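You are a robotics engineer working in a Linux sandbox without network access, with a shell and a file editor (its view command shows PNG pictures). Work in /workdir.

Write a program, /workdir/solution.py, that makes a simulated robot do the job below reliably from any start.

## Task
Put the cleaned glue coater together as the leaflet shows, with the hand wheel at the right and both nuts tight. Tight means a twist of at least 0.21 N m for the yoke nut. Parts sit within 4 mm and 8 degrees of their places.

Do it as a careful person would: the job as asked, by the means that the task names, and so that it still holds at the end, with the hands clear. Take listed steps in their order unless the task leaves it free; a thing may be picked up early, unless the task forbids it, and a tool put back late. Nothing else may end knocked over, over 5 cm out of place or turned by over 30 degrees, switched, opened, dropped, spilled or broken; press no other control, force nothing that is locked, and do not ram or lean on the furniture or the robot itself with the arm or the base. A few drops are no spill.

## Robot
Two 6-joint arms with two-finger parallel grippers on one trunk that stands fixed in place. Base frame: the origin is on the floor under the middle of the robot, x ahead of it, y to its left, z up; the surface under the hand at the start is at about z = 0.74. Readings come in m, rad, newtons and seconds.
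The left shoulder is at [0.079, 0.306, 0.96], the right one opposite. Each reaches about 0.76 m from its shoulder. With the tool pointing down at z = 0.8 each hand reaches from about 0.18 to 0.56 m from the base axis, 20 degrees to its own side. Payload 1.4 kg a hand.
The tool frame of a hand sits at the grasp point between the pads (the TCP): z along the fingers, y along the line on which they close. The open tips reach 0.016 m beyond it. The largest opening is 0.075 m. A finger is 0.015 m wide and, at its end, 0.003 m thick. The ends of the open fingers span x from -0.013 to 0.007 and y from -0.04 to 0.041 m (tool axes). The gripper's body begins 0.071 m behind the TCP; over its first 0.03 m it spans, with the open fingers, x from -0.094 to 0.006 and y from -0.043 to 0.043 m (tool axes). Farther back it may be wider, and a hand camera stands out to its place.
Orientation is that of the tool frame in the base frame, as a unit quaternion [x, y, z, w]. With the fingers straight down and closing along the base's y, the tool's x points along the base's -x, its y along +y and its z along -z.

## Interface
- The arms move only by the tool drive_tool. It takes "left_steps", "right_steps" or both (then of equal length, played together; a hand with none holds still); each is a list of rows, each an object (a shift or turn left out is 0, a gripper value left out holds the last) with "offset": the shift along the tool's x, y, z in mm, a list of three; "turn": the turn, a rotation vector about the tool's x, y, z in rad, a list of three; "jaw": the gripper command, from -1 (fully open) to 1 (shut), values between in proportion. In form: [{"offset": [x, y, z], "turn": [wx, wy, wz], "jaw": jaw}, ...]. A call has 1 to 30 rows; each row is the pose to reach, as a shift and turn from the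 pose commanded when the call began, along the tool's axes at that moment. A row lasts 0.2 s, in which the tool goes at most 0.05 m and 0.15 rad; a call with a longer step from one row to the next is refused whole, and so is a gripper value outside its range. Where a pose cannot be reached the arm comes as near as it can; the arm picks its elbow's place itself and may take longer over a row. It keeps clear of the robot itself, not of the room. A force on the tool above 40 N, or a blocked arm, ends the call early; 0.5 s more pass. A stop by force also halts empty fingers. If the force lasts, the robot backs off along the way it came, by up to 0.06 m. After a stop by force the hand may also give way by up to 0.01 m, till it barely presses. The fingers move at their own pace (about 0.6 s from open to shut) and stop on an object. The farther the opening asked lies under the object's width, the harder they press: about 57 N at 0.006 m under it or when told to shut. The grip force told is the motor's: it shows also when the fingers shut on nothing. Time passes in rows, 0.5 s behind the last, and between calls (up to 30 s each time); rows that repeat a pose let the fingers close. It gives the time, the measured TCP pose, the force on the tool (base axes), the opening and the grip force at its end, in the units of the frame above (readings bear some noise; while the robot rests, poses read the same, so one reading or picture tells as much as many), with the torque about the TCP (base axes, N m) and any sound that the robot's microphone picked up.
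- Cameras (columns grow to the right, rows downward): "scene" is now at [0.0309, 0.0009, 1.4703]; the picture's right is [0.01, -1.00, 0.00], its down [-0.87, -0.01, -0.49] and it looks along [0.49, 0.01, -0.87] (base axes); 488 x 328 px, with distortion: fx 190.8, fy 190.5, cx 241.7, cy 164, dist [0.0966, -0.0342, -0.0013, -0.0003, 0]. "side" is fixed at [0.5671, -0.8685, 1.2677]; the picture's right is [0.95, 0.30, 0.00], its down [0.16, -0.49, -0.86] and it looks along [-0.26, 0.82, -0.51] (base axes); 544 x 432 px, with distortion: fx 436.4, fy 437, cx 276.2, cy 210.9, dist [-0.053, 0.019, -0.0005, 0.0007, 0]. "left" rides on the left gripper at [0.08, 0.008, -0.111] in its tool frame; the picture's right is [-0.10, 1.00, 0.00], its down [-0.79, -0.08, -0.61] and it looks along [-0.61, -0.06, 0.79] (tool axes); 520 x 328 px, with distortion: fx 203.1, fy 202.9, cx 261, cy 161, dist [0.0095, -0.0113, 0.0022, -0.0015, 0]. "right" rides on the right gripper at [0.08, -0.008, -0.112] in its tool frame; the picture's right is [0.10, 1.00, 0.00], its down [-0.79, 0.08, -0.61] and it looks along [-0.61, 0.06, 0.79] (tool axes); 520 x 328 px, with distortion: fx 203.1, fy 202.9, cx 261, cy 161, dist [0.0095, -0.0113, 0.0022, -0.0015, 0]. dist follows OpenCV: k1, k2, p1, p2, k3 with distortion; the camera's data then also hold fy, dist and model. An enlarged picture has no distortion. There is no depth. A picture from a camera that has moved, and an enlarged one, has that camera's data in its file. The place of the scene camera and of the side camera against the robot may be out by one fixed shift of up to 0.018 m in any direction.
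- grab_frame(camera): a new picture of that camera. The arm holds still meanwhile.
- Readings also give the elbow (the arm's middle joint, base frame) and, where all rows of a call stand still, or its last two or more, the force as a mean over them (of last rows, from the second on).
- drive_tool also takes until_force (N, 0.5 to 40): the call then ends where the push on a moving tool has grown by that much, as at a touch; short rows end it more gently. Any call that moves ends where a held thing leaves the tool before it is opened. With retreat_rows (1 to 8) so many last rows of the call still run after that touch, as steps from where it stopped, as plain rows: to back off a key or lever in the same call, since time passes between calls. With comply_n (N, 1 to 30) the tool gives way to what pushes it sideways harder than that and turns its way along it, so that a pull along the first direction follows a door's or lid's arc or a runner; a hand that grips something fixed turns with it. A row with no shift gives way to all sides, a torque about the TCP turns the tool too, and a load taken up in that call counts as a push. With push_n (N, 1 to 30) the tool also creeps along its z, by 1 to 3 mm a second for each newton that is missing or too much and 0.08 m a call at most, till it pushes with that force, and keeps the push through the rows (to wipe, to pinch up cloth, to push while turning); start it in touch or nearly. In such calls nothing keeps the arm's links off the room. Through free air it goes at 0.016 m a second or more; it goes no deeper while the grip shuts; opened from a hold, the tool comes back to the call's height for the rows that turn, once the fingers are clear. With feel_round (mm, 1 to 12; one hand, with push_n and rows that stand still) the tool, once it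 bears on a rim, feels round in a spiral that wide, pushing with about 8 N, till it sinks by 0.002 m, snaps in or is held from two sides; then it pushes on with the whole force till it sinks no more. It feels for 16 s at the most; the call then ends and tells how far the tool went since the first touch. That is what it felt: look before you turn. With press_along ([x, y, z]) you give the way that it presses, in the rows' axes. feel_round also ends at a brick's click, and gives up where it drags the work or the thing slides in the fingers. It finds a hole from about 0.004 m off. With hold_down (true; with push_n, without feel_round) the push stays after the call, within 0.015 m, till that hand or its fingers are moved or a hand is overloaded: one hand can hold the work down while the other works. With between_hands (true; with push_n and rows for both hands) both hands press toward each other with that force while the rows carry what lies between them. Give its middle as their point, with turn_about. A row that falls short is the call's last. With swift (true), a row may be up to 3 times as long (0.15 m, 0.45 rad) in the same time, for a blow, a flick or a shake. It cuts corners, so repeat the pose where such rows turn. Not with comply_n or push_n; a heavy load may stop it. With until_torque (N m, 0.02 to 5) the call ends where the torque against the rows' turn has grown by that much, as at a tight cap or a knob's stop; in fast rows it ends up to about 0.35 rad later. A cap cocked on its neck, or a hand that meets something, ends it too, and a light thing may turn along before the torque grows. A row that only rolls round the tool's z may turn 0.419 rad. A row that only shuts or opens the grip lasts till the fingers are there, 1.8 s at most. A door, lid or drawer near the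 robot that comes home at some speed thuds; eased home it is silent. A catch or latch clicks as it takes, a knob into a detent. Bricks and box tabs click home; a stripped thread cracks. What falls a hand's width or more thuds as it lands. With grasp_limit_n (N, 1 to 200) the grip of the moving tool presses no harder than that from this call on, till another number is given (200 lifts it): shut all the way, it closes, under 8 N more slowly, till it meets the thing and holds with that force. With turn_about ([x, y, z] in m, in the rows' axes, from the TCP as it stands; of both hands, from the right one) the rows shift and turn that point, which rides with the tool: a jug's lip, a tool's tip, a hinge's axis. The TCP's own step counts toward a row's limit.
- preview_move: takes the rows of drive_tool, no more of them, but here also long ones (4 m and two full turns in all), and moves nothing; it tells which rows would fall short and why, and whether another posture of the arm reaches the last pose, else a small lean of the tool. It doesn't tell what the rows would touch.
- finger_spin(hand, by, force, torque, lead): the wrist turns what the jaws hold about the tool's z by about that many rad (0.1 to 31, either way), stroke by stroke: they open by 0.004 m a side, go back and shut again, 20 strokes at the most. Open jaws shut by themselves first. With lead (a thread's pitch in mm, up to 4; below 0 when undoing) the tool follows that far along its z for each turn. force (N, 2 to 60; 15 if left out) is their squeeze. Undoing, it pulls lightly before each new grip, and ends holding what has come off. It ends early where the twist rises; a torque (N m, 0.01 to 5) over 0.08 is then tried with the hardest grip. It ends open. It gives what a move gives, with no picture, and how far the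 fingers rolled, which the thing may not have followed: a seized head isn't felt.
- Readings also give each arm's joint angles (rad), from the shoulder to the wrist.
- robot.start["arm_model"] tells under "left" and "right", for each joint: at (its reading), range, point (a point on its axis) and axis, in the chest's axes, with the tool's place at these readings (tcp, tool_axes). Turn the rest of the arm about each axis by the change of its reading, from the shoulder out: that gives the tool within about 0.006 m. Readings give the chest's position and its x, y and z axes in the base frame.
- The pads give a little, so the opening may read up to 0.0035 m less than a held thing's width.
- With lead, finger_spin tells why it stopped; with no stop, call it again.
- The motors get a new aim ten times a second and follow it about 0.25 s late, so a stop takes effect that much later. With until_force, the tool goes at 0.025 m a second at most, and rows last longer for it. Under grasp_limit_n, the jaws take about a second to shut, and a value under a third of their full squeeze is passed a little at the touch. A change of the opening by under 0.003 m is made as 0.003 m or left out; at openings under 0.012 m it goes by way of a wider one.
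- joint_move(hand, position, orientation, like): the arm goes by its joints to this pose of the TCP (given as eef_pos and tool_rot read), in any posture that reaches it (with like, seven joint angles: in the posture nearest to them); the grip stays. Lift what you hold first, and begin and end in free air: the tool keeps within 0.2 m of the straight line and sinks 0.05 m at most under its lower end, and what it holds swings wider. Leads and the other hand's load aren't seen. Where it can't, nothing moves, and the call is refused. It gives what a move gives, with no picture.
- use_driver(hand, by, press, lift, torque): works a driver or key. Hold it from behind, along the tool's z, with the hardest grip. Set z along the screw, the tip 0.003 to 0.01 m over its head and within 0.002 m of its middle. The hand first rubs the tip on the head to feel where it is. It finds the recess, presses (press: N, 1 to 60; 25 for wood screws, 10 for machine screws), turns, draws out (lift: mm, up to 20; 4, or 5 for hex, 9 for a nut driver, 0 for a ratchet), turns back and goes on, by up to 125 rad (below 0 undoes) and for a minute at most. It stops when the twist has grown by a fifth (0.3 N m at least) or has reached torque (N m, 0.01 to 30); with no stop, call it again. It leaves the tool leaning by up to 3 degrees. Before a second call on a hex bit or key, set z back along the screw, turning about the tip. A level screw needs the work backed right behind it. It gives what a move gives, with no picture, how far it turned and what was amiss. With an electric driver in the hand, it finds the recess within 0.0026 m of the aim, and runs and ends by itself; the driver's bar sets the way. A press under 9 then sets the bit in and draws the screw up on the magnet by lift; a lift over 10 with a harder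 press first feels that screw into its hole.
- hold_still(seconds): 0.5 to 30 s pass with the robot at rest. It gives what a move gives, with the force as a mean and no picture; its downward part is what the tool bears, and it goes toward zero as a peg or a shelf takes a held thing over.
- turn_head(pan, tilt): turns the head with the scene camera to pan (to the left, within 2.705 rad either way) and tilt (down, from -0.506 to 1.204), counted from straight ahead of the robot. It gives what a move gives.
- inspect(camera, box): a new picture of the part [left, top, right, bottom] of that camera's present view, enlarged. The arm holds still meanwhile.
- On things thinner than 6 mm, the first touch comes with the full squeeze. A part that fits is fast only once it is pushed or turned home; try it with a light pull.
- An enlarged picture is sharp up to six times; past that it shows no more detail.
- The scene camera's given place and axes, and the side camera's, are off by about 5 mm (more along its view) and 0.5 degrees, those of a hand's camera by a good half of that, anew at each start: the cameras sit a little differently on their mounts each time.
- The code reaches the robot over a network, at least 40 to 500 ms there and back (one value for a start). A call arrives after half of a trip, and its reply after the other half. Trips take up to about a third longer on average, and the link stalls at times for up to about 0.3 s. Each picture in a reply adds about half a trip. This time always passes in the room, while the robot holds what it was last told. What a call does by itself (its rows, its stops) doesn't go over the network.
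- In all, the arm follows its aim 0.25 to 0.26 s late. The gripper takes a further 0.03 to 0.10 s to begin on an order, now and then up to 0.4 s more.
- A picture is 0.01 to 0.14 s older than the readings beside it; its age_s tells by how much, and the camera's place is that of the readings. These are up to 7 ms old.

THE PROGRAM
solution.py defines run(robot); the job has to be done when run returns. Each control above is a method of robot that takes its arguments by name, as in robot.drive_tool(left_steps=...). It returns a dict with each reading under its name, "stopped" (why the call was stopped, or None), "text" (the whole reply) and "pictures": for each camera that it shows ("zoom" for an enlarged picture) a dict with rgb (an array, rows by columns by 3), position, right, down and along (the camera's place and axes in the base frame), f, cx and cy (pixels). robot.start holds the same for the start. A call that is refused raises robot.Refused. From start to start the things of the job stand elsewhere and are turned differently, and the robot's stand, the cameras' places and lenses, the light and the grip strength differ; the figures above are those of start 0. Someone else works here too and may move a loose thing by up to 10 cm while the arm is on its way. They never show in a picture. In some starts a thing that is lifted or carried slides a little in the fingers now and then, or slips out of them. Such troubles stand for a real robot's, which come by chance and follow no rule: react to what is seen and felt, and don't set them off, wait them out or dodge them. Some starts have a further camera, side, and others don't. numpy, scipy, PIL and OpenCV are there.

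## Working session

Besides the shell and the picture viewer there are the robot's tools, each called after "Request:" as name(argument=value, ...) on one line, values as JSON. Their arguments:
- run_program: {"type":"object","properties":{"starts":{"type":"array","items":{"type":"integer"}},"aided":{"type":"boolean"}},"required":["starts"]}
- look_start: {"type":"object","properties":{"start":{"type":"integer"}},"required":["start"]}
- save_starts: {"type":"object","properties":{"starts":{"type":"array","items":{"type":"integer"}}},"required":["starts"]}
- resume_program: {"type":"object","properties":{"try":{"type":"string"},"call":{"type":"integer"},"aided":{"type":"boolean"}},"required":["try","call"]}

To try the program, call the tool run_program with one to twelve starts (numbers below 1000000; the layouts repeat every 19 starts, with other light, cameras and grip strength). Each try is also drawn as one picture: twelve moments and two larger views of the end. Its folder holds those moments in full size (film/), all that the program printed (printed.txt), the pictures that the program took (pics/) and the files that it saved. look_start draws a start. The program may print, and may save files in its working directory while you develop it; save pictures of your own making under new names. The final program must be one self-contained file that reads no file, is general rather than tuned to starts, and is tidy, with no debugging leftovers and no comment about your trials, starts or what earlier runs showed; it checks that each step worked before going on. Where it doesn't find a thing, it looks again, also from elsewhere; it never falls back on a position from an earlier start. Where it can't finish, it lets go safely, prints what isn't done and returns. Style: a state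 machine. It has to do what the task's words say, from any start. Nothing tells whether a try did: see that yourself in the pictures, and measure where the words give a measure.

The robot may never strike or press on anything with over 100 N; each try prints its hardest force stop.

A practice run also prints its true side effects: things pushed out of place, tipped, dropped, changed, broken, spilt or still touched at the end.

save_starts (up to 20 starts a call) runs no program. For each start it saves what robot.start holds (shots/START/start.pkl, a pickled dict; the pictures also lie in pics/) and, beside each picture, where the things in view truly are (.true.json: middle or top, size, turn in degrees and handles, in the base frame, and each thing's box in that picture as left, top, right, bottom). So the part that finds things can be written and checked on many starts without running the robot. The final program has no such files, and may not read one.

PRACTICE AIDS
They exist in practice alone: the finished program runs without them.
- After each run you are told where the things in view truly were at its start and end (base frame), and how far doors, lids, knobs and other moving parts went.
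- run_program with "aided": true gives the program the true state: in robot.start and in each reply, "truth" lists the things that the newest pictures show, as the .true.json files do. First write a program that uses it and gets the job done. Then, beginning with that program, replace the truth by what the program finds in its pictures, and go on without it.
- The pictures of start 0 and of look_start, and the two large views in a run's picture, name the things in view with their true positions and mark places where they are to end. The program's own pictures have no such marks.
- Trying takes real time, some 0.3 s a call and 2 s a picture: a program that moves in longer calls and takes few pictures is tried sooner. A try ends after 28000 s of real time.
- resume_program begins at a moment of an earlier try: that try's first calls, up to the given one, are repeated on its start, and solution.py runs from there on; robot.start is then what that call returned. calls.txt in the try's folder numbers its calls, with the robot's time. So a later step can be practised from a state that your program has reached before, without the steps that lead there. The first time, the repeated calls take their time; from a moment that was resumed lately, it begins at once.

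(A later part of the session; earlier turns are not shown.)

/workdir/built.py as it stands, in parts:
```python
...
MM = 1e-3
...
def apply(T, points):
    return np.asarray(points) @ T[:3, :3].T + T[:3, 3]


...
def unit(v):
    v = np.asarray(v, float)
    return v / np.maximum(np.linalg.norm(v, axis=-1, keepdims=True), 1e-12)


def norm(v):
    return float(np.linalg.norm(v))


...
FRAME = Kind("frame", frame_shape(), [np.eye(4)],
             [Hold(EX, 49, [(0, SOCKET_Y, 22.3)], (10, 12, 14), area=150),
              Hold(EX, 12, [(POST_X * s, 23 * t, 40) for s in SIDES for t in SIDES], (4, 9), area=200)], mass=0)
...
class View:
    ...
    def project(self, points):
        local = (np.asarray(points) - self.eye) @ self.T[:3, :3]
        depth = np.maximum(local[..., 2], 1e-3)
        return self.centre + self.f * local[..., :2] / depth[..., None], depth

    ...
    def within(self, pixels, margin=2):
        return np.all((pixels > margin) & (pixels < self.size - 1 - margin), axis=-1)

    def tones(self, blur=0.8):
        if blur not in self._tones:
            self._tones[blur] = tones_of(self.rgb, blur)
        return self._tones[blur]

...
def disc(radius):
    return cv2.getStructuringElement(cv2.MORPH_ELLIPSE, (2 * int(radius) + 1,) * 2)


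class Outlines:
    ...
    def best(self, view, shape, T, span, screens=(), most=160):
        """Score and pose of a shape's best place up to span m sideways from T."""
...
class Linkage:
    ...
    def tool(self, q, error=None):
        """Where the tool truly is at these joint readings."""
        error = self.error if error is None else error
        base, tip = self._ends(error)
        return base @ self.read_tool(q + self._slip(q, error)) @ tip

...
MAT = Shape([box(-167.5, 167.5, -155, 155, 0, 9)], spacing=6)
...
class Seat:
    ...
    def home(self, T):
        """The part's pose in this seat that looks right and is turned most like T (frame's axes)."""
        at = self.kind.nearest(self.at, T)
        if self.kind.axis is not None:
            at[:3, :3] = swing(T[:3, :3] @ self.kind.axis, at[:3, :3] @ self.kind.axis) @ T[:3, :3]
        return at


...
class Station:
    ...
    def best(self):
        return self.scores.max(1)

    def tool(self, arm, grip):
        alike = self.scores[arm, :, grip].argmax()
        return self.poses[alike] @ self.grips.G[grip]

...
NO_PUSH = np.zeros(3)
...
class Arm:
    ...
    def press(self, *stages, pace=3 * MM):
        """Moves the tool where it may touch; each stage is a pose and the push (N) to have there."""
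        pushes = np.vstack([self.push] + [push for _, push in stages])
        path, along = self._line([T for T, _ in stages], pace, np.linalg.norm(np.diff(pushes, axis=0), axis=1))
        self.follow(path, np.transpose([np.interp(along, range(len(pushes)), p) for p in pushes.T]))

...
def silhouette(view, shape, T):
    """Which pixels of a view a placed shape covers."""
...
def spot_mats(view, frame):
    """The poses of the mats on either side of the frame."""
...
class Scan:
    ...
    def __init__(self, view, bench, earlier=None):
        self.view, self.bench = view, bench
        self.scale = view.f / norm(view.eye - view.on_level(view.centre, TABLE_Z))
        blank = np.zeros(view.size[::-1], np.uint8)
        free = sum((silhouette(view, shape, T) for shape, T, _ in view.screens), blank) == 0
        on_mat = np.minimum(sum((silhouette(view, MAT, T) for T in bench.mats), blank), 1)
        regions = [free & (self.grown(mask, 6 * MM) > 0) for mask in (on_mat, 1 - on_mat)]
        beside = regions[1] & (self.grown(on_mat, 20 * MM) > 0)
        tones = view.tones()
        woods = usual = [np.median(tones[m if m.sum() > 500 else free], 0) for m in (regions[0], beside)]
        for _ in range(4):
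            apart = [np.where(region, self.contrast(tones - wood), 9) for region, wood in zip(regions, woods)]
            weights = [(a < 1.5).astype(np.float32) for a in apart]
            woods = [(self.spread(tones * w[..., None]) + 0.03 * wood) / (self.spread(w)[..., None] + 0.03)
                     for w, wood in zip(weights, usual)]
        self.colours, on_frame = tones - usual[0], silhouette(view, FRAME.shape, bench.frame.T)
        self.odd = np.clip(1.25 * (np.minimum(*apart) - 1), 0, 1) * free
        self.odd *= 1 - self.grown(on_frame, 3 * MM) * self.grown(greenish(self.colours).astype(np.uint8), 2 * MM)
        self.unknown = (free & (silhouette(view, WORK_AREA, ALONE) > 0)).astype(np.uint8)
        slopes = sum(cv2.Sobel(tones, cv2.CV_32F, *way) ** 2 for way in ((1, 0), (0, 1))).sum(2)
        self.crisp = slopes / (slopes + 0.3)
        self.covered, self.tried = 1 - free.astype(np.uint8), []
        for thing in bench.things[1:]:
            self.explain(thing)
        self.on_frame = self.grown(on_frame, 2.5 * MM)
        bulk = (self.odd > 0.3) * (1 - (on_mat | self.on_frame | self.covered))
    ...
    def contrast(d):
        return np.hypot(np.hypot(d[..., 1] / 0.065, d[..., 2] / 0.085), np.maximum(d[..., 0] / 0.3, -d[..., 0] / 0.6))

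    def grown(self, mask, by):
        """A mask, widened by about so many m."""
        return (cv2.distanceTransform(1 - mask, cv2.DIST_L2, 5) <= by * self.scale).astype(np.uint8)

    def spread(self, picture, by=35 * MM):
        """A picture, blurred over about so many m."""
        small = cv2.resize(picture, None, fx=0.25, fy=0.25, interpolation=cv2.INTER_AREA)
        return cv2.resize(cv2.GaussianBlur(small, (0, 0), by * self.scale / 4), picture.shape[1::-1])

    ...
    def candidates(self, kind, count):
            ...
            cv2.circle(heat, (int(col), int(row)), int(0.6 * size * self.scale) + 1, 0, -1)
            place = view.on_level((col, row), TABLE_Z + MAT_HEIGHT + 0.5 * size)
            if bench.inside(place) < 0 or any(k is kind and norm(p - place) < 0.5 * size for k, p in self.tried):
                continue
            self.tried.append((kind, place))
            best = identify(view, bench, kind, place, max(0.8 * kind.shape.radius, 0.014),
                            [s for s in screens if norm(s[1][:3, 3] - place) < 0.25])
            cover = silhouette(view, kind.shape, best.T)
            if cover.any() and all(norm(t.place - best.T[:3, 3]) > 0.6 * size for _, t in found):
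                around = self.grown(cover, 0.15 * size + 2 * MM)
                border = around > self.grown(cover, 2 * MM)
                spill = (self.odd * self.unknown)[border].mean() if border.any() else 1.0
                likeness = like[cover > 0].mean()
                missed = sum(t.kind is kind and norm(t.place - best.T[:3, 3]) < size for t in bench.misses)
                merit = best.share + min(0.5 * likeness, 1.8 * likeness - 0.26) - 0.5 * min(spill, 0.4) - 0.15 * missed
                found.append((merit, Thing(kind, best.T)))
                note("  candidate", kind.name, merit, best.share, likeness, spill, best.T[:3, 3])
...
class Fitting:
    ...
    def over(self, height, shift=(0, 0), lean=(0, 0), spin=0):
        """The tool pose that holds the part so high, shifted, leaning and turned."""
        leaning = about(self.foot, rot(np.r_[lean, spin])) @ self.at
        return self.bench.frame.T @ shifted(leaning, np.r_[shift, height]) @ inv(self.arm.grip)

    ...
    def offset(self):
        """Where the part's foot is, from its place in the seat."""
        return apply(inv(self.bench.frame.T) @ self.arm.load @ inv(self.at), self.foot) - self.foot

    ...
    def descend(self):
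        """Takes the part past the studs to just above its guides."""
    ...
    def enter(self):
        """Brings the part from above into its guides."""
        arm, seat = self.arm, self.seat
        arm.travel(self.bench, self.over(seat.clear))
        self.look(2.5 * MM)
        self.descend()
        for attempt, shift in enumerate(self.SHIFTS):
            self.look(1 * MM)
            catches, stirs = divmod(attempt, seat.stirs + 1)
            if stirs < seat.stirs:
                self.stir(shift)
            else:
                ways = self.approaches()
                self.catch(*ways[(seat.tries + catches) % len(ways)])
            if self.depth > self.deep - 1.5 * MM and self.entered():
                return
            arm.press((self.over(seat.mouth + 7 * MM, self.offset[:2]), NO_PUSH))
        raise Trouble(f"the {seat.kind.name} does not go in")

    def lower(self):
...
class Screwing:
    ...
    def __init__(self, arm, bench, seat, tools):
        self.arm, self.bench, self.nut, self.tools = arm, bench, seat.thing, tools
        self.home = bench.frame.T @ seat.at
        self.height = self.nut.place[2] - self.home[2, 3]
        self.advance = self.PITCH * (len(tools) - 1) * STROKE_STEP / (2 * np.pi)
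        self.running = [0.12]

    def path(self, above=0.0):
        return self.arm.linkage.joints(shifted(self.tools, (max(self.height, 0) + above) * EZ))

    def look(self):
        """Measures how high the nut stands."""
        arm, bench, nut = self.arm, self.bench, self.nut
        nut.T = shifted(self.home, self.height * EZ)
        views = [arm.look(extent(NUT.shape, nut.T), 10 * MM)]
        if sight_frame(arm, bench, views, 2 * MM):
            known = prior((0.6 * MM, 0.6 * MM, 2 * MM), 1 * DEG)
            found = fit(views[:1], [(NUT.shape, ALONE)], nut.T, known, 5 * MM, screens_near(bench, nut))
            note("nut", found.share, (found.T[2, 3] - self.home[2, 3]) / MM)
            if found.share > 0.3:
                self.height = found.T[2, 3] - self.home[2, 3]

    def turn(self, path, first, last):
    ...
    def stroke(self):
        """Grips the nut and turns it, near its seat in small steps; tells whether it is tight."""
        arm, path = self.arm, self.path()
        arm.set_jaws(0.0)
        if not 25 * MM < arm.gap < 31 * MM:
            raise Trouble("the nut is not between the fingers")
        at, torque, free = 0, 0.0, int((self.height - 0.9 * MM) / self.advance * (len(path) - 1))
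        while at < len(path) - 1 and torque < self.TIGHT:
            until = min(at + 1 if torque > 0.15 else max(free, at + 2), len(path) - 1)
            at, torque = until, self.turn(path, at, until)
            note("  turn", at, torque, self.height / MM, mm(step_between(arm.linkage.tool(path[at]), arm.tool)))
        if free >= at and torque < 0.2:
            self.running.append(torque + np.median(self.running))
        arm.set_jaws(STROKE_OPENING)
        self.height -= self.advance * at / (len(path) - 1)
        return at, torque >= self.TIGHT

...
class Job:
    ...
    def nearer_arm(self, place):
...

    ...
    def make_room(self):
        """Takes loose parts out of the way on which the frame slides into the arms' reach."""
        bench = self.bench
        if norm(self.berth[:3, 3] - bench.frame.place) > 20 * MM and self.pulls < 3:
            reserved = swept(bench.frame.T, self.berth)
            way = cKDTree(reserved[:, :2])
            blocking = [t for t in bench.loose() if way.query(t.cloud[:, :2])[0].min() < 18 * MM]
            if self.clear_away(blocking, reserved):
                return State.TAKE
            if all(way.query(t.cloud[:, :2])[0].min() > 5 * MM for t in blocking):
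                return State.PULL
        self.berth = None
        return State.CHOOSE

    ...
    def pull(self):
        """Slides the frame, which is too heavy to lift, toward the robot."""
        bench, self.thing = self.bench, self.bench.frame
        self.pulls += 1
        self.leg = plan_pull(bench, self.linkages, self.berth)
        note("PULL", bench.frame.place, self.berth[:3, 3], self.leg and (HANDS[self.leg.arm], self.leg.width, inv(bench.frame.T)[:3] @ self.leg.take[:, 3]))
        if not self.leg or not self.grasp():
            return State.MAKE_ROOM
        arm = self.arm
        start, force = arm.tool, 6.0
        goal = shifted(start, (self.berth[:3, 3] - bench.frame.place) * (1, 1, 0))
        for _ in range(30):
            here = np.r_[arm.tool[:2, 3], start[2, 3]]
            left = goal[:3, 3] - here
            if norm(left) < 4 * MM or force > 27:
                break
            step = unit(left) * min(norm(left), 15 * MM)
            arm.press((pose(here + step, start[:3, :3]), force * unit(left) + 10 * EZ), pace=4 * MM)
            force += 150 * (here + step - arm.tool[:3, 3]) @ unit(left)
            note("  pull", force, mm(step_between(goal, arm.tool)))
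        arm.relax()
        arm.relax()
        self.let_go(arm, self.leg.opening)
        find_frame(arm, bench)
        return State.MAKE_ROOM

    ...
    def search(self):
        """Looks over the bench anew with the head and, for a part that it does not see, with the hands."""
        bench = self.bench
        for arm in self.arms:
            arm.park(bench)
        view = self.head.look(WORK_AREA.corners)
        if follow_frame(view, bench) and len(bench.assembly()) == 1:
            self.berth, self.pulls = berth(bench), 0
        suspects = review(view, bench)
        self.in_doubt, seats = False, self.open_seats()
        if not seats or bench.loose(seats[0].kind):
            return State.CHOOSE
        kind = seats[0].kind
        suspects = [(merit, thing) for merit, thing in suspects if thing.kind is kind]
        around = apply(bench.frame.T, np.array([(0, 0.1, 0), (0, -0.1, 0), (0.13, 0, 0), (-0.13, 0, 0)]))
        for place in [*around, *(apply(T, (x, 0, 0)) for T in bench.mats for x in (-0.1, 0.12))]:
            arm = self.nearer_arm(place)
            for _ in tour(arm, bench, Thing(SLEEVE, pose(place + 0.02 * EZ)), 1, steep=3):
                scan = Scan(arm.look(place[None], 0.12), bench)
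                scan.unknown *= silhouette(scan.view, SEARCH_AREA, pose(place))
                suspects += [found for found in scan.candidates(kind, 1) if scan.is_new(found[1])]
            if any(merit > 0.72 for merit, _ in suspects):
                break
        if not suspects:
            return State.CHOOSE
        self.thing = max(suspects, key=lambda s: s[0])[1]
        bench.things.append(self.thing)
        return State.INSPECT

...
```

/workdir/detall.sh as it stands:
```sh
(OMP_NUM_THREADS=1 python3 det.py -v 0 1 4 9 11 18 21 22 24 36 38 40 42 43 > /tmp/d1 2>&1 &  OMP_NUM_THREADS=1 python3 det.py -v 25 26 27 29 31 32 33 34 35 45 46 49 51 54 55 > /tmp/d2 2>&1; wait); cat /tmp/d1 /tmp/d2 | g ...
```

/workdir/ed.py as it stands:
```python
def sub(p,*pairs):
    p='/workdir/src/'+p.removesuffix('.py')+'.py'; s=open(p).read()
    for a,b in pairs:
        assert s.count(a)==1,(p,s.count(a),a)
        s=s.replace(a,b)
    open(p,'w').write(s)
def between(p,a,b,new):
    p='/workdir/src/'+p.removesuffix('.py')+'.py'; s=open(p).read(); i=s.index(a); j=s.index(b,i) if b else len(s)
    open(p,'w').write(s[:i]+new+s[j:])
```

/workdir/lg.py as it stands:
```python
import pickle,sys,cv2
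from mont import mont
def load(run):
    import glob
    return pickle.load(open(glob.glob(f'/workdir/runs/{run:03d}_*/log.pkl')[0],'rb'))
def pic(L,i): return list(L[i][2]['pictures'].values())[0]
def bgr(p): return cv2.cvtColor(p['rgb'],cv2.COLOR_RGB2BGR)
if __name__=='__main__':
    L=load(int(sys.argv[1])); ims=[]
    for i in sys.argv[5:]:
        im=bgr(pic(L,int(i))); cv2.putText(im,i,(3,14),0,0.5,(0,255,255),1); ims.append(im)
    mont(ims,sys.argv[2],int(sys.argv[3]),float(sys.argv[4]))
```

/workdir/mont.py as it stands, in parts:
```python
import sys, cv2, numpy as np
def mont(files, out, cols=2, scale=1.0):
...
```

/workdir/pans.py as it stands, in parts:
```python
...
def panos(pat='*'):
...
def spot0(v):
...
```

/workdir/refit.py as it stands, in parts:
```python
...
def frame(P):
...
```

View /workdir/v/a.png

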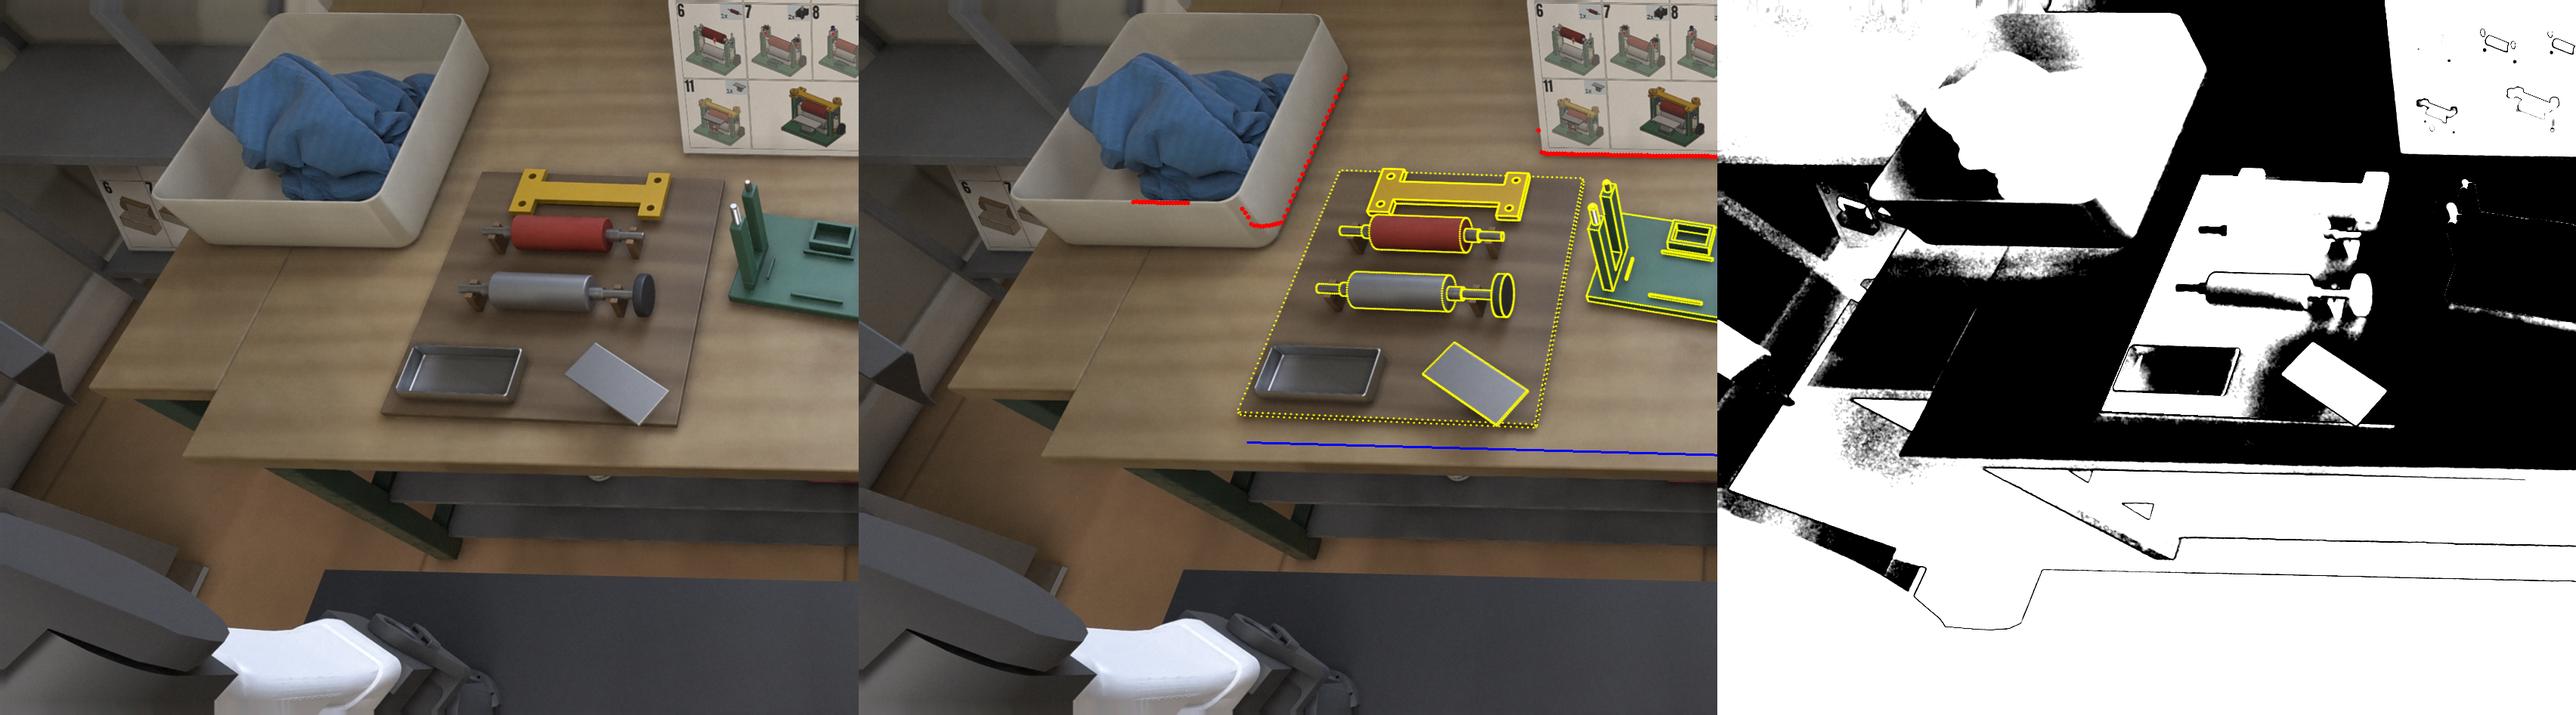

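```bash
cd /workdir && cat > /tmp/t10.py <<'EOF'
import sys; sys.path.insert(0,'/workdir')
from pans import *
for s,v,tr in panos():
    F=spot0(v); mats=spot_mats(v,F); t=v.tones()
    m=[silhouette(v,MAT,T)>0 for T in mats]
    on=(sum(m)>0).astype(np.uint8); near=(cv2.dilate(on,disc(30))>0)&(cv2.dilate(on,disc(10))==0)
    print(s,s%19,*[np.median(t[x],0).round(2) for x in m],np.median(t[near],0).round(2),flush=True)
EOF
OMP_NUM_THREADS=1 python3 /tmp/t10.py
```

```text
0 0 [5.07 0.23 0.25] [4.63 0.25 0.3 ] [5.04 0.24 0.36]
1 1 [5.22 0.05 0.01] [4.75 0.15 0.19] [5.18 0.11 0.18]
3 3 [4.87 0.15 0.2 ] [4.58 0.19 0.29] [4.9  0.18 0.34]
4 4 [4.79 0.09 0.12] [4.49 0.15 0.23] [4.85 0.13 0.26]
6 6 [5.07 0.14 0.16] [4.77 0.19 0.27] [5.12 0.17 0.29]
9 9 [4.76 0.2  0.2 ] [4.47 0.21 0.24] [4.81 0.21 0.29]
10 10 [5.1  0.17 0.2 ] [4.56 0.18 0.25] [4.97 0.17 0.29]
11 11 [5.05 0.06 0.09] [4.61 0.15 0.25] [4.98 0.13 0.26]
18 18 [4.61 0.25 0.29] [4.51 0.26 0.32] [4.8  0.26 0.38]
21 2 [5.26 0.13 0.11] [4.78 0.22 0.26] [5.25 0.18 0.26]
22 3 [5.1  0.08 0.08] [4.58 0.16 0.23] [5.07 0.14 0.24]
24 5 [5.1  0.11 0.12] [4.63 0.2  0.26] [5.05 0.17 0.29]
25 6 [5.19 0.12 0.08] [4.88 0.2  0.22] [5.22 0.17 0.22]
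26 7 [4.65 0.18 0.19] [4.47 0.2  0.24] [4.78 0.19 0.28]
27 8 [4.84 0.2  0.24] [4.64 0.22 0.3 ] [4.96 0.22 0.35]
29 10 [5.03 0.13 0.13] [4.63 0.19 0.23] [5.04 0.17 0.25]
31 12 [4.89 0.23 0.26] [4.68 0.28 0.33] [4.99 0.24 0.35]
32 13 [4.85 0.16 0.18] [4.6  0.19 0.26] [4.94 0.18 0.31]
33 14 [4.68 0.15 0.19] [4.53 0.17 0.24] [4.82 0.16 0.28]
34 15 [4.57 0.19 0.2 ] [4.47 0.21 0.24] [4.75 0.21 0.29]
35 16 [4.93 0.12 0.1 ] [4.61 0.19 0.22] [4.95 0.17 0.27]
36 17 [5.18 0.17 0.14] [4.78 0.25 0.3 ] [5.14 0.23 0.31]
38 0 [4.68 0.1  0.11] [4.49 0.14 0.19] [4.8  0.13 0.23]
40 2 [4.78 0.12 0.12] [4.5  0.17 0.23] [4.84 0.16 0.27]
42 4 [4.62 0.15 0.19] [4.46 0.16 0.23] [4.79 0.16 0.27]
43 5 [4.95 0.25 0.36] [4.55 0.27 0.41] [4.98 0.27 0.47]
45 7 [4.72 0.11 0.15] [4.46 0.15 0.24] [4.79 0.14 0.27]
46 8 [5.09 0.24 0.29] [4.65 0.3  0.39] [5.01 0.29 0.43]
49 11 [4.58 0.34 0.32] [4.38 0.39 0.42] [4.68 0.39 0.46]
51 13 [4.94 0.18 0.17] [4.63 0.21 0.25] [4.95 0.2  0.29]
54 16 [5.18 0.12 0.06] [4.69 0.21 0.2 ] [5.09 0.19 0.23]
55 17 [4.78 0.17 0.23] [4.62 0.18 0.26] [4.92 0.17 0.32]
58 1 [4.98 0.14 0.15] [4.66 0.19 0.25] [5.05 0.17 0.28]
60 3 [5.04 0.08 0.03] [4.64 0.19 0.23] [4.98 0.17 0.25]
63 6 [4.92 0.05 0.03] [4.65 0.13 0.17] [4.99 0.1  0.18]
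66 9 [4.89 0.18 0.17] [4.6  0.23 0.28] [4.93 0.22 0.32]
67 10 [4.94 0.11 0.14] [4.52 0.17 0.28] [4.93 0.16 0.31]
69 12 [4.87 0.14 0.13] [4.55 0.2  0.26] [4.91 0.18 0.29]
71 14 [4.77 0.2  0.26] [4.58 0.22 0.3 ] [4.89 0.21 0.34]
```

```bash
cd /workdir && cat > /tmp/e4.py <<'EOF'
import sys; sys.path.insert(0,'/workdir')
from ed import *
between('h_survey','        on_mat = np.minimum(sum((silhouette(view, MAT, T)','        self.odd *= 1 - self.grown(on_frame','''        mats = [silhouette(view, MAT, T) for T in bench.mats]
        on_mat = np.minimum(sum(mats, blank), 1)
        regions = [free & (self.grown(mask, 6 * MM) > 0) for mask in (*mats, 1 - on_mat)]
        beside = regions[-1] & (self.grown(on_mat, 20 * MM) > 0)
        tones = view.tones()
        *usual, of_mats = [np.median(tones[m if m.sum() > 500 else free], 0)
                           for m in (*regions[:-1], beside, free & (on_mat > 0))]
        woods = usual
        for _ in range(4):
            apart = [np.where(region, self.contrast(tones - wood), 9) for region, wood in zip(regions, woods)]
            weights = [(a < 1.5).astype(np.float32) for a in apart]
            woods = [(self.spread(tones * w[..., None]) + 0.03 * wood) / (self.spread(w)[..., None] + 0.03)
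                     for w, wood in zip(weights, usual)]
        self.colours, on_frame = tones - of_mats, silhouette(view, FRAME.shape, bench.frame.T)
        self.odd = np.clip(1.25 * (np.min(apart, 0) - 1), 0, 1) * free
''')
sub('h_survey',
('''            if cover.any() and all(norm(t.place - best.T[:3, 3]) > 0.6 * size for _, t in found):''',
'''            whole = view.within(view.project(apply(best.T, kind.cloud))[0]).mean() > 0.7
            if whole and cover.any() and all(norm(t.place - best.T[:3, 3]) > 0.6 * size for _, t in found):'''))
sub('j_job',
('''        for place in [*around, *(apply(T, (x, 0, 0)) for T in bench.mats for x in (-0.1, 0.12))]:
            arm = self.nearer_arm(place)
''','''        places = [*around, *(apply(T, (x, 0, 0)) for T in bench.mats for x in (-0.1, 0.12))]
        for place in places * all(merit < 0.48 for merit, _ in suspects):
            arm = self.nearer_arm(place)
'''),
('''        for _ in range(30):
            here = np.r_[arm.tool[:2, 3], start[2, 3]]
            left = goal[:3, 3] - here
            if norm(left) < 4 * MM or force > 27:''','''        way = unit(goal[:3, 3] - start[:3, 3])
        for _ in range(30):
            here = np.r_[arm.tool[:2, 3], start[2, 3]]
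            left = goal[:3, 3] - here
            if left @ way < 6 * MM or force > 27:'''),
('> 20 * MM and self.pulls < 3','> (20 + 8 * self.pulls) * MM and self.pulls < 3'))
sub('i_fit',
('''        self.descend()
        for attempt, shift in enumerate(self.SHIFTS):''','''        self.descend()
        blocked = 0
        for attempt, shift in enumerate(self.SHIFTS):'''),
('''                return
            arm.press((self.over(seat.mouth + 7 * MM, self.offset[:2]), NO_PUSH))
''','''                return
            blocked += self.depth < -5 * MM
            if blocked == 3:
                break
            arm.press((self.over(seat.mouth + 7 * MM, self.offset[:2]), NO_PUSH))
'''),
('''        self.height = self.nut.place[2] - self.home[2, 3]
''','''        self.height = self.highest = self.nut.place[2] - self.home[2, 3]
'''),
('''        """Measures how high the nut stands."""''','''        """Measures how high the nut stands, which cannot be much higher than before."""'''),
('''                self.height = found.T[2, 3] - self.home[2, 3]
''','''                self.height = self.highest = min(found.T[2, 3] - self.home[2, 3], self.highest + 0.3 * MM)
'''),
('self.height - 0.9 * MM','self.height - 1.2 * MM'))
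EOF
python3 /tmp/e4.py; python3 dev.py; sed -i 's/ 42 43 > / 42 43 58 60 63 66 > /; s/ 54 55 > / 54 55 67 69 71 > /' detall.sh; timeout 570 bash detall.sh
```

```text
feed 0.73; lower 0.71; 0 frame 0.4 deg front 198 mm -0.0 deg 16 t 1 37 []
middle 0.62; middle 0.6; 1 frame 0.1 deg front 183 mm 2.1 deg 16 t 1 23 []
4 frame -0.1 deg front 207 mm 2.3 deg 16 t 1 9 []
9 frame 0.3 deg front 201 mm -0.1 deg 16 t 1 9 []
middle 0.63; 11 frame 0.0 deg front 196 mm 0.2 deg 16 t 1 22 []
18 frame -0.5 deg front 220 mm -0.7 deg 16 t 1 13 []
middle 0.63; 21 frame 0.4 deg front 191 mm 0.0 deg 16 t 1 26 []
middle 0.69; 22 frame 0.3 deg front 194 mm 0.1 deg 16 t 1 31 []
middle 0.74; lower 0.69; 24 frame 0.8 deg front 199 mm -0.8 deg 16 t 1 31 []
lower 0.72; middle 0.71; middle 0.63; 36 frame 0.5 deg front 191 mm 1.9 deg 16 t 1 24 []
38 frame 0.7 deg front 200 mm -0.3 deg 16 t 1 16 []
40 frame 0.6 deg front 200 mm -0.1 deg 16 t 1 17 []
42 frame -0.5 deg front 210 mm 1.6 deg 16 t 1 10 []
43 frame -0.0 deg front 199 mm 0.0 deg 16 t 1 11 []
58 frame 0.1 deg front 184 mm 2.0 deg 16 t 1 12 []
upper 0.72; middle 0.64; 60 frame 0.8 deg front 196 mm -0.4 deg 16 t 1 30 []
63 frame -0.4 deg front 187 mm 0.8 deg 16 t 1 13 []
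66 frame 0.5 deg front 202 mm -0.3 deg 16 t 1 10 []
middle 0.73; 25 frame 0.3 deg front 175 mm 3.1 deg 16 t 1 27 []
26 frame 0.7 deg front 202 mm -0.4 deg 16 t 1 14 []
27 frame 0.2 deg front 199 mm 0.1 deg 16 t 1 11 ['middle bearing 13 at [0.563, -0.468, 0.75] tilt 90']
middle 0.68; 29 frame 0.2 deg front 198 mm 0.1 deg 16 t 1 18 ['spring sleeve 12 at [0.533, -0.402, 0.747] tilt 90']
31 frame 0.7 deg front 198 mm -6.3 deg 16 t 1 12 []
32 frame 0.6 deg front 193 mm -4.0 deg 16 t 1 12 []
33 frame -0.3 deg front 204 mm -0.3 deg 16 t 1 14 ['spring sleeve 10 at [0.597, -0.4, 0.75] tilt 0']
34 frame -0.1 deg front 189 mm -6.2 deg 16 t 1 10 []
35 frame -0.2 deg front 194 mm 0.4 deg 16 t 1 16 []
45 frame 0.2 deg front 199 mm 0.1 deg 16 t 1 10 []
middle 0.72; 46 frame -0.1 deg front 194 mm 0.5 deg 16 t 1 24 ['middle bearing 13 at [0.563, -0.468, 0.75] tilt 90']
49 frame 0.2 deg front 197 mm 0.1 deg 16 t 1 18 []
middle 0.59; middle 0.57; 51 frame 0.1 deg front 204 mm -5.4 deg 16 t 1 23 []
middle 0.72; lower 0.67; 54 frame 0.6 deg front 198 mm -0.5 deg 16 t 1 23 []
55 frame 0.1 deg front 202 mm 1.5 deg 16 t 1 15 []
middle 0.68; 67 frame 0.1 deg front 203 mm -0.9 deg 16 t 1 19 ['spring sleeve 13 at [0.533, -0.402, 0.747] tilt 90']
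69 frame 0.6 deg front 197 mm -6.2 deg 16 t 1 13 []
71 frame -0.7 deg front 206 mm 0.2 deg 16 t 1 13 ['glue trough 10 at [0.392, 0.521, 0.758] tilt 11', 'spring sleeve 11 at [0.597, -0.4, 0.75] tilt 0']
```

```bash
cd /workdir; ls; wc -l src/*; cat dev.py; ls runs | tail -20
```

```text
att.sh
bench
body_d.pkl
built.py
cal6.pkl
cal6b.pkl
calib.py
calib2.py
calib3.py
calib4.py
cl.py
conv.py
det.py
detall.sh
dev.py
drift.py
ed.py
ex
fit_finger.py
fit_finger2.py
fit_frame.py
fit_parts.py
fol.py
frame_fit.pkl
grip_view.py
idt.pkl
idt.py
jl.py
kin.py
lagstat.py
layall.sh
layouts.py
lg.py
meas.py
mkb.py
mont.py
notes.sh
pans.py
pics
pk.py
refit.py
res.py
rollfit.py
runs
shapes_p.py
shots
solution.py
src
src_025
src_030
src_032
src_033
start0
summ.py
tru.py
twin.py
twin2.py
v
view.py
   275 src/a_geom.py
   305 src/b_parts.py
   253 src/c_see.py
   301 src/d_reach.py
   387 src/e_plan.py
   311 src/f_arm.py
   346 src/g_measure.py
   306 src/h_survey.py
   228 src/i_fit.py
   400 src/j_job.py
   111 src/x_dev.py
  3223 total
import glob,sys,pickle,json
_src=''.join(open(f).read() for f in sorted(glob.glob('/workdir/src/[a-z]_*.py')))
open('/workdir/built.py','w').write(_src)
exec(compile(_src,'/workdir/built.py','exec'),globals())
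from mont import mont
from lg import load,pic
def draw(view,items,scale=2,screens=(),col=(0,255,255),im=None,crop=None):
    if im is None: im=cv2.resize(cv2.cvtColor(view.rgb,cv2.COLOR_RGB2BGR),None,fx=scale,fy=scale,interpolation=cv2.INTER_CUBIC)
    allp=[]
    for k,(shape,T) in enumerate(items):
        e=Edges(view,shape,T,list(screens)+[(s,p,-0.15e-3) for j,(s,p) in enumerate(items) if j!=k],most=None)
        for p in e.pixels: cv2.circle(im,tuple(int(round(v*8)) for v in ((p+0.5)*scale-0.5)),6,col,-1,cv2.LINE_AA,3)
        allp+=list(e.pixels)
    if crop and allp:
        a=np.array(allp)*scale; lo=np.maximum(a.min(0)-crop,0).astype(int); hi=(a.max(0)+crop).astype(int)
        im=im[lo[1]:hi[1],lo[0]:hi[0]]
    return im
def tpose(t): return pose(t['centre'],rot(EZ*t['yaw']*DEG))
if __name__=='__main__': open('/workdir/solution.py','w').write(_src.replace('UNTIL=99999','UNTIL='+(sys.argv[3:] or ['99999'])[0]).replace('RESUME=None','RESUME=%r'%('/workdir/runs/%s/ck_%s.pkl'%tuple(sys.argv[1:3]) if len(sys.argv)>2 else None)))
032_start45
032_start46
032_start49
032_start51
032_start54
032_start55
033_start36
033_start40
033_start51
033_start54
033_start58
033_start60
033_start63
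033_start66
033_start67
033_start69
033_start71
034_start58
035_start66
036_start58
```

```bash
cd /workdir; python3 dev.py; cp -r src src_037; grep -n "RESUME=\|UNTIL=" solution.py | head; cat src/x_dev.py
```

```text
3213:RESUME=None
3214:UNTIL=99999


import re, pickle, sys, time, traceback
np.set_printoptions(precision=3, suppress=True, linewidth=200)
KINDS={'coater frame':FRAME,'glue trough':TROUGH,'feed table':FEED,'steel roller':STEEL,'rubber roller':RUBBER,'yoke':YOKE,'lower bearing':LOWER,'middle bearing':MIDDLE,'upper bearing':UPPER,'spring sleeve':SLEEVE,'yoke nut':NUT}
def wrap(a): return (a+np.pi)%(2*np.pi)-np.pi
def mm(s): return np.r_[s[:3]*1000,s[3:]/DEG].round(1)
LOG={'n':0,'f':None,'truth':{}, 'trace':[]}
def note(*a):
    if LOG['f'] is None: return
    print(LOG['n'],*[round(float(x),2) if isinstance(x,(float,np.floating)) else x for x in a],file=LOG['f'],flush=True)
class Spy:
    def __init__(s,r): s.r=r; s.start=r.start; s.Refused=r.Refused
    def __getattr__(s,name):
        def call(**kw):
            r=getattr(s.r,name)(**kw); LOG['n']+=1
            if 'truth' in r and r.get('pictures'): LOG['last']=r['truth']
            LOG['trace'].append((name,kw,{k:v for k,v in r.items() if k!='pictures'}))
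            if r.get('stopped'): note('STOPPED',r['stopped'])
            for l in r['text'].split('\n'):
                if not re.match(r'(stops so far|clock|left.|right.|chest|head pan|taken|truth|stopped)|.*f, cx and cy',l) or 'out of reach' in l: note('TEXT',l[:200])
            return r
        return call
LOG['fits']=[]; LOG['follow']=[]; LOG['jpg']={}
_fit=fit
def fit(views,bodies,T,known=None,reach=3*MM,screens=(),anchor=None,most=500):
    r=_fit(views,bodies,T,known,reach,screens,anchor,most)
    if LOG['f'] is not None:
        names={id(k.shape):n for n,k in KINDS.items()}
        for v in views:
            if not hasattr(v,'key'):
                v.key=len(LOG['jpg']); LOG['jpg'][v.key]=(LOG['n'],cv2.imencode('.jpg',v.rgb,[cv2.IMWRITE_JPEG_QUALITY,96])[1],v.f,v.centre,v.T)
        sc={id(FINGER_SCREENS[1]):'f1',id(FINGER_SCREENS[-1]):'f-1',id(PALM_SCREEN):'palm',**names}
        for v in views: LOG['jpg'][v.key]=LOG['jpg'][v.key][:4]+(v.T,[(sc.get(id(s)),p,w) for s,p,w in v.screens])
        LOG['fits'].append((LOG['n'],[v.key for v in views],[(names.get(id(s)),p) for s,p in bodies],T,r.T,r.share,r.score,[(sc.get(id(s)),p,w) for s,p,w in screens],known))
    return r
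_follow=Arm.follow
def follow(self,path,push=None):
    q0=self.q.copy(); lag=self.lag.copy(); n=LOG['n']
    _follow(self,path,push); free=push is None
    LOG['follow'].append((n,self.hand,q0,np.array(path),self.aim,self.q.copy(),lag,self.held.kind.name if self.held else None,self._yielding(self.q,NO_PUSH),free,push))
Arm.follow=follow
def dump(): pickle.dump({k:LOG[k] for k in('trace','fits','follow','jpg')},open('trace.pkl','wb'))
def tp(t):
    k=KINDS[t['name']]; T=pose(t['centre'],rot(EZ*t['yaw']*DEG)); c=(k.shape.low+k.shape.high)/2
    return k,T@pose(-c+(1.5e-3*EZ+0*c if 0 else 0)) if k is not FRAME else T@pose((0,0.0178,-0.074))
_map=map_bench
def map_bench(view,frame):
    if LOG['f'] not in (None,sys.stdout): pickle.dump((view.rgb,view.f,view.centre,view.T,LOG.get('last')),open('pano.pkl','wb'))
    return _map(view,frame)
def truth_note(job):
    robot=job.head.robot; robot.grab_frame(camera='side' if 'side' in robot.start['pictures'] else 'scene'); fr=[t for t in LOG['last'] if t['name']=='coater frame']
    F=tp(fr[0])[1] if fr else job.bench.frame.T
    for t in LOG['last']:
        if job.thing and KINDS.get(t['name']) is job.thing.kind:
            p=apply(inv(F),np.array(t['centre']))
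            if t['name']=='coater frame': note('   TRUE',F[:3,3],t['yaw'],t['tilt'],'believed',job.bench.frame.place,yaw_of(job.bench.frame.T)/DEG)
            elif LOG.get('state') is State.RAKE: note('   TRUE',t['name'],t['centre'],t['tilt'])
            elif abs(p[0])<0.13 and abs(p[1])<0.1: note('   TRUE',t['name'],(p*1000).round(0),(t['yaw']-yaw_of(F)/DEG+180)%360-180,t['tilt'])
class Pk(pickle.Pickler):
    def persistent_id(s,o):
        if isinstance(o,Kind): return [n for n,k in KINDS.items() if k.name==o.name][0]
        if isinstance(o,Spy): return 'robot'
        if isinstance(o,Shape) and any(o is v for v in STANDS.values()): return 'steel roller' if o is FORKS else 'yoke'
        if isinstance(o,View): return None
    def reducer_override(s,o):
        if type(o).__module__==Job.__module__ and not isinstance(o,(type,Kind,enum.Enum)) and hasattr(o,'__dict__') and not callable(o):
            d={k:v for k,v in o.__dict__.items() if k not in('scores','checked','grips','cloud','_tones','rgb')}
            return (__import__('types').SimpleNamespace,(),{**d,'_cls':type(o).__name__})
        return NotImplemented
def revive(o,seen):
    if id(o) in seen: return seen[id(o)]
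    if type(o).__name__=='SimpleNamespace':
        n=seen[id(o)]=object.__new__(globals()[o._cls])
        for k,v in o.__dict__.items():
            if k!='_cls': setattr(n,k,revive(v,seen))
        return n
    if isinstance(o,list):
        n=seen[id(o)]=[]; n+=[revive(v,seen) for v in o]; return n
    return o
def thaw(path,robot):
    class Un(pickle.Unpickler):
        def persistent_load(s,p): return robot if p=='robot' else KINDS[p]
    job,state,n=Un(open(path,'rb')).load()
    job=revive(job,{})
    for a,b in zip(sum(job.steps,[]),sum(leaflet_steps(),[])):
        a.__dict__.update({k:v for k,v in b.__dict__.items() if k not in('thing','tries')})
    job.bench.mats=[m[0] if isinstance(m,tuple) else m for m in job.bench.mats]
    job.arms[0].other,job.arms[1].other=job.arms[::-1]
    job.bench.__dict__.setdefault('stands',[]); job.bench.__dict__.setdefault('backdrop',None)
    job.bench.stands=[(STANDS[k] if isinstance(k,Kind) else k,T) for k,T in job.bench.stands]
    for l in job.linkages: l.__dict__.setdefault('drift',np.eye(4))
    for k,v in Job.DEFAULTS.items(): job.__dict__.setdefault(k,v)
    return job,State[state],n
def checkpoint(job,state):
    if LOG.get('state') in(State.CHECK,State.PULL,State.RAKE) and 'last' in LOG: truth_note(job)
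    LOG['state']=state; note('STATE',state.name); LOG['states']=LOG.get('states',0)+1
    if LOG['states']>UNTIL: raise KeyError('until')
    Pk(open(f'ck_{LOG["n"]}.pkl','wb')).dump((job,state.name,LOG['n']))
Job.DEFAULTS={}
RESUME=None
UNTIL=99999
def run(robot):
    LOG['f']=open('notes.txt','w'); robot=Spy(robot)
    try:
        if RESUME:
            job,state,LOG['n']=thaw(RESUME,robot)
        else: job,state=Job(robot),State.SURVEY
        job.run(state)
    except Exception: note(traceback.format_exc()); print('crash')
    dump()
```

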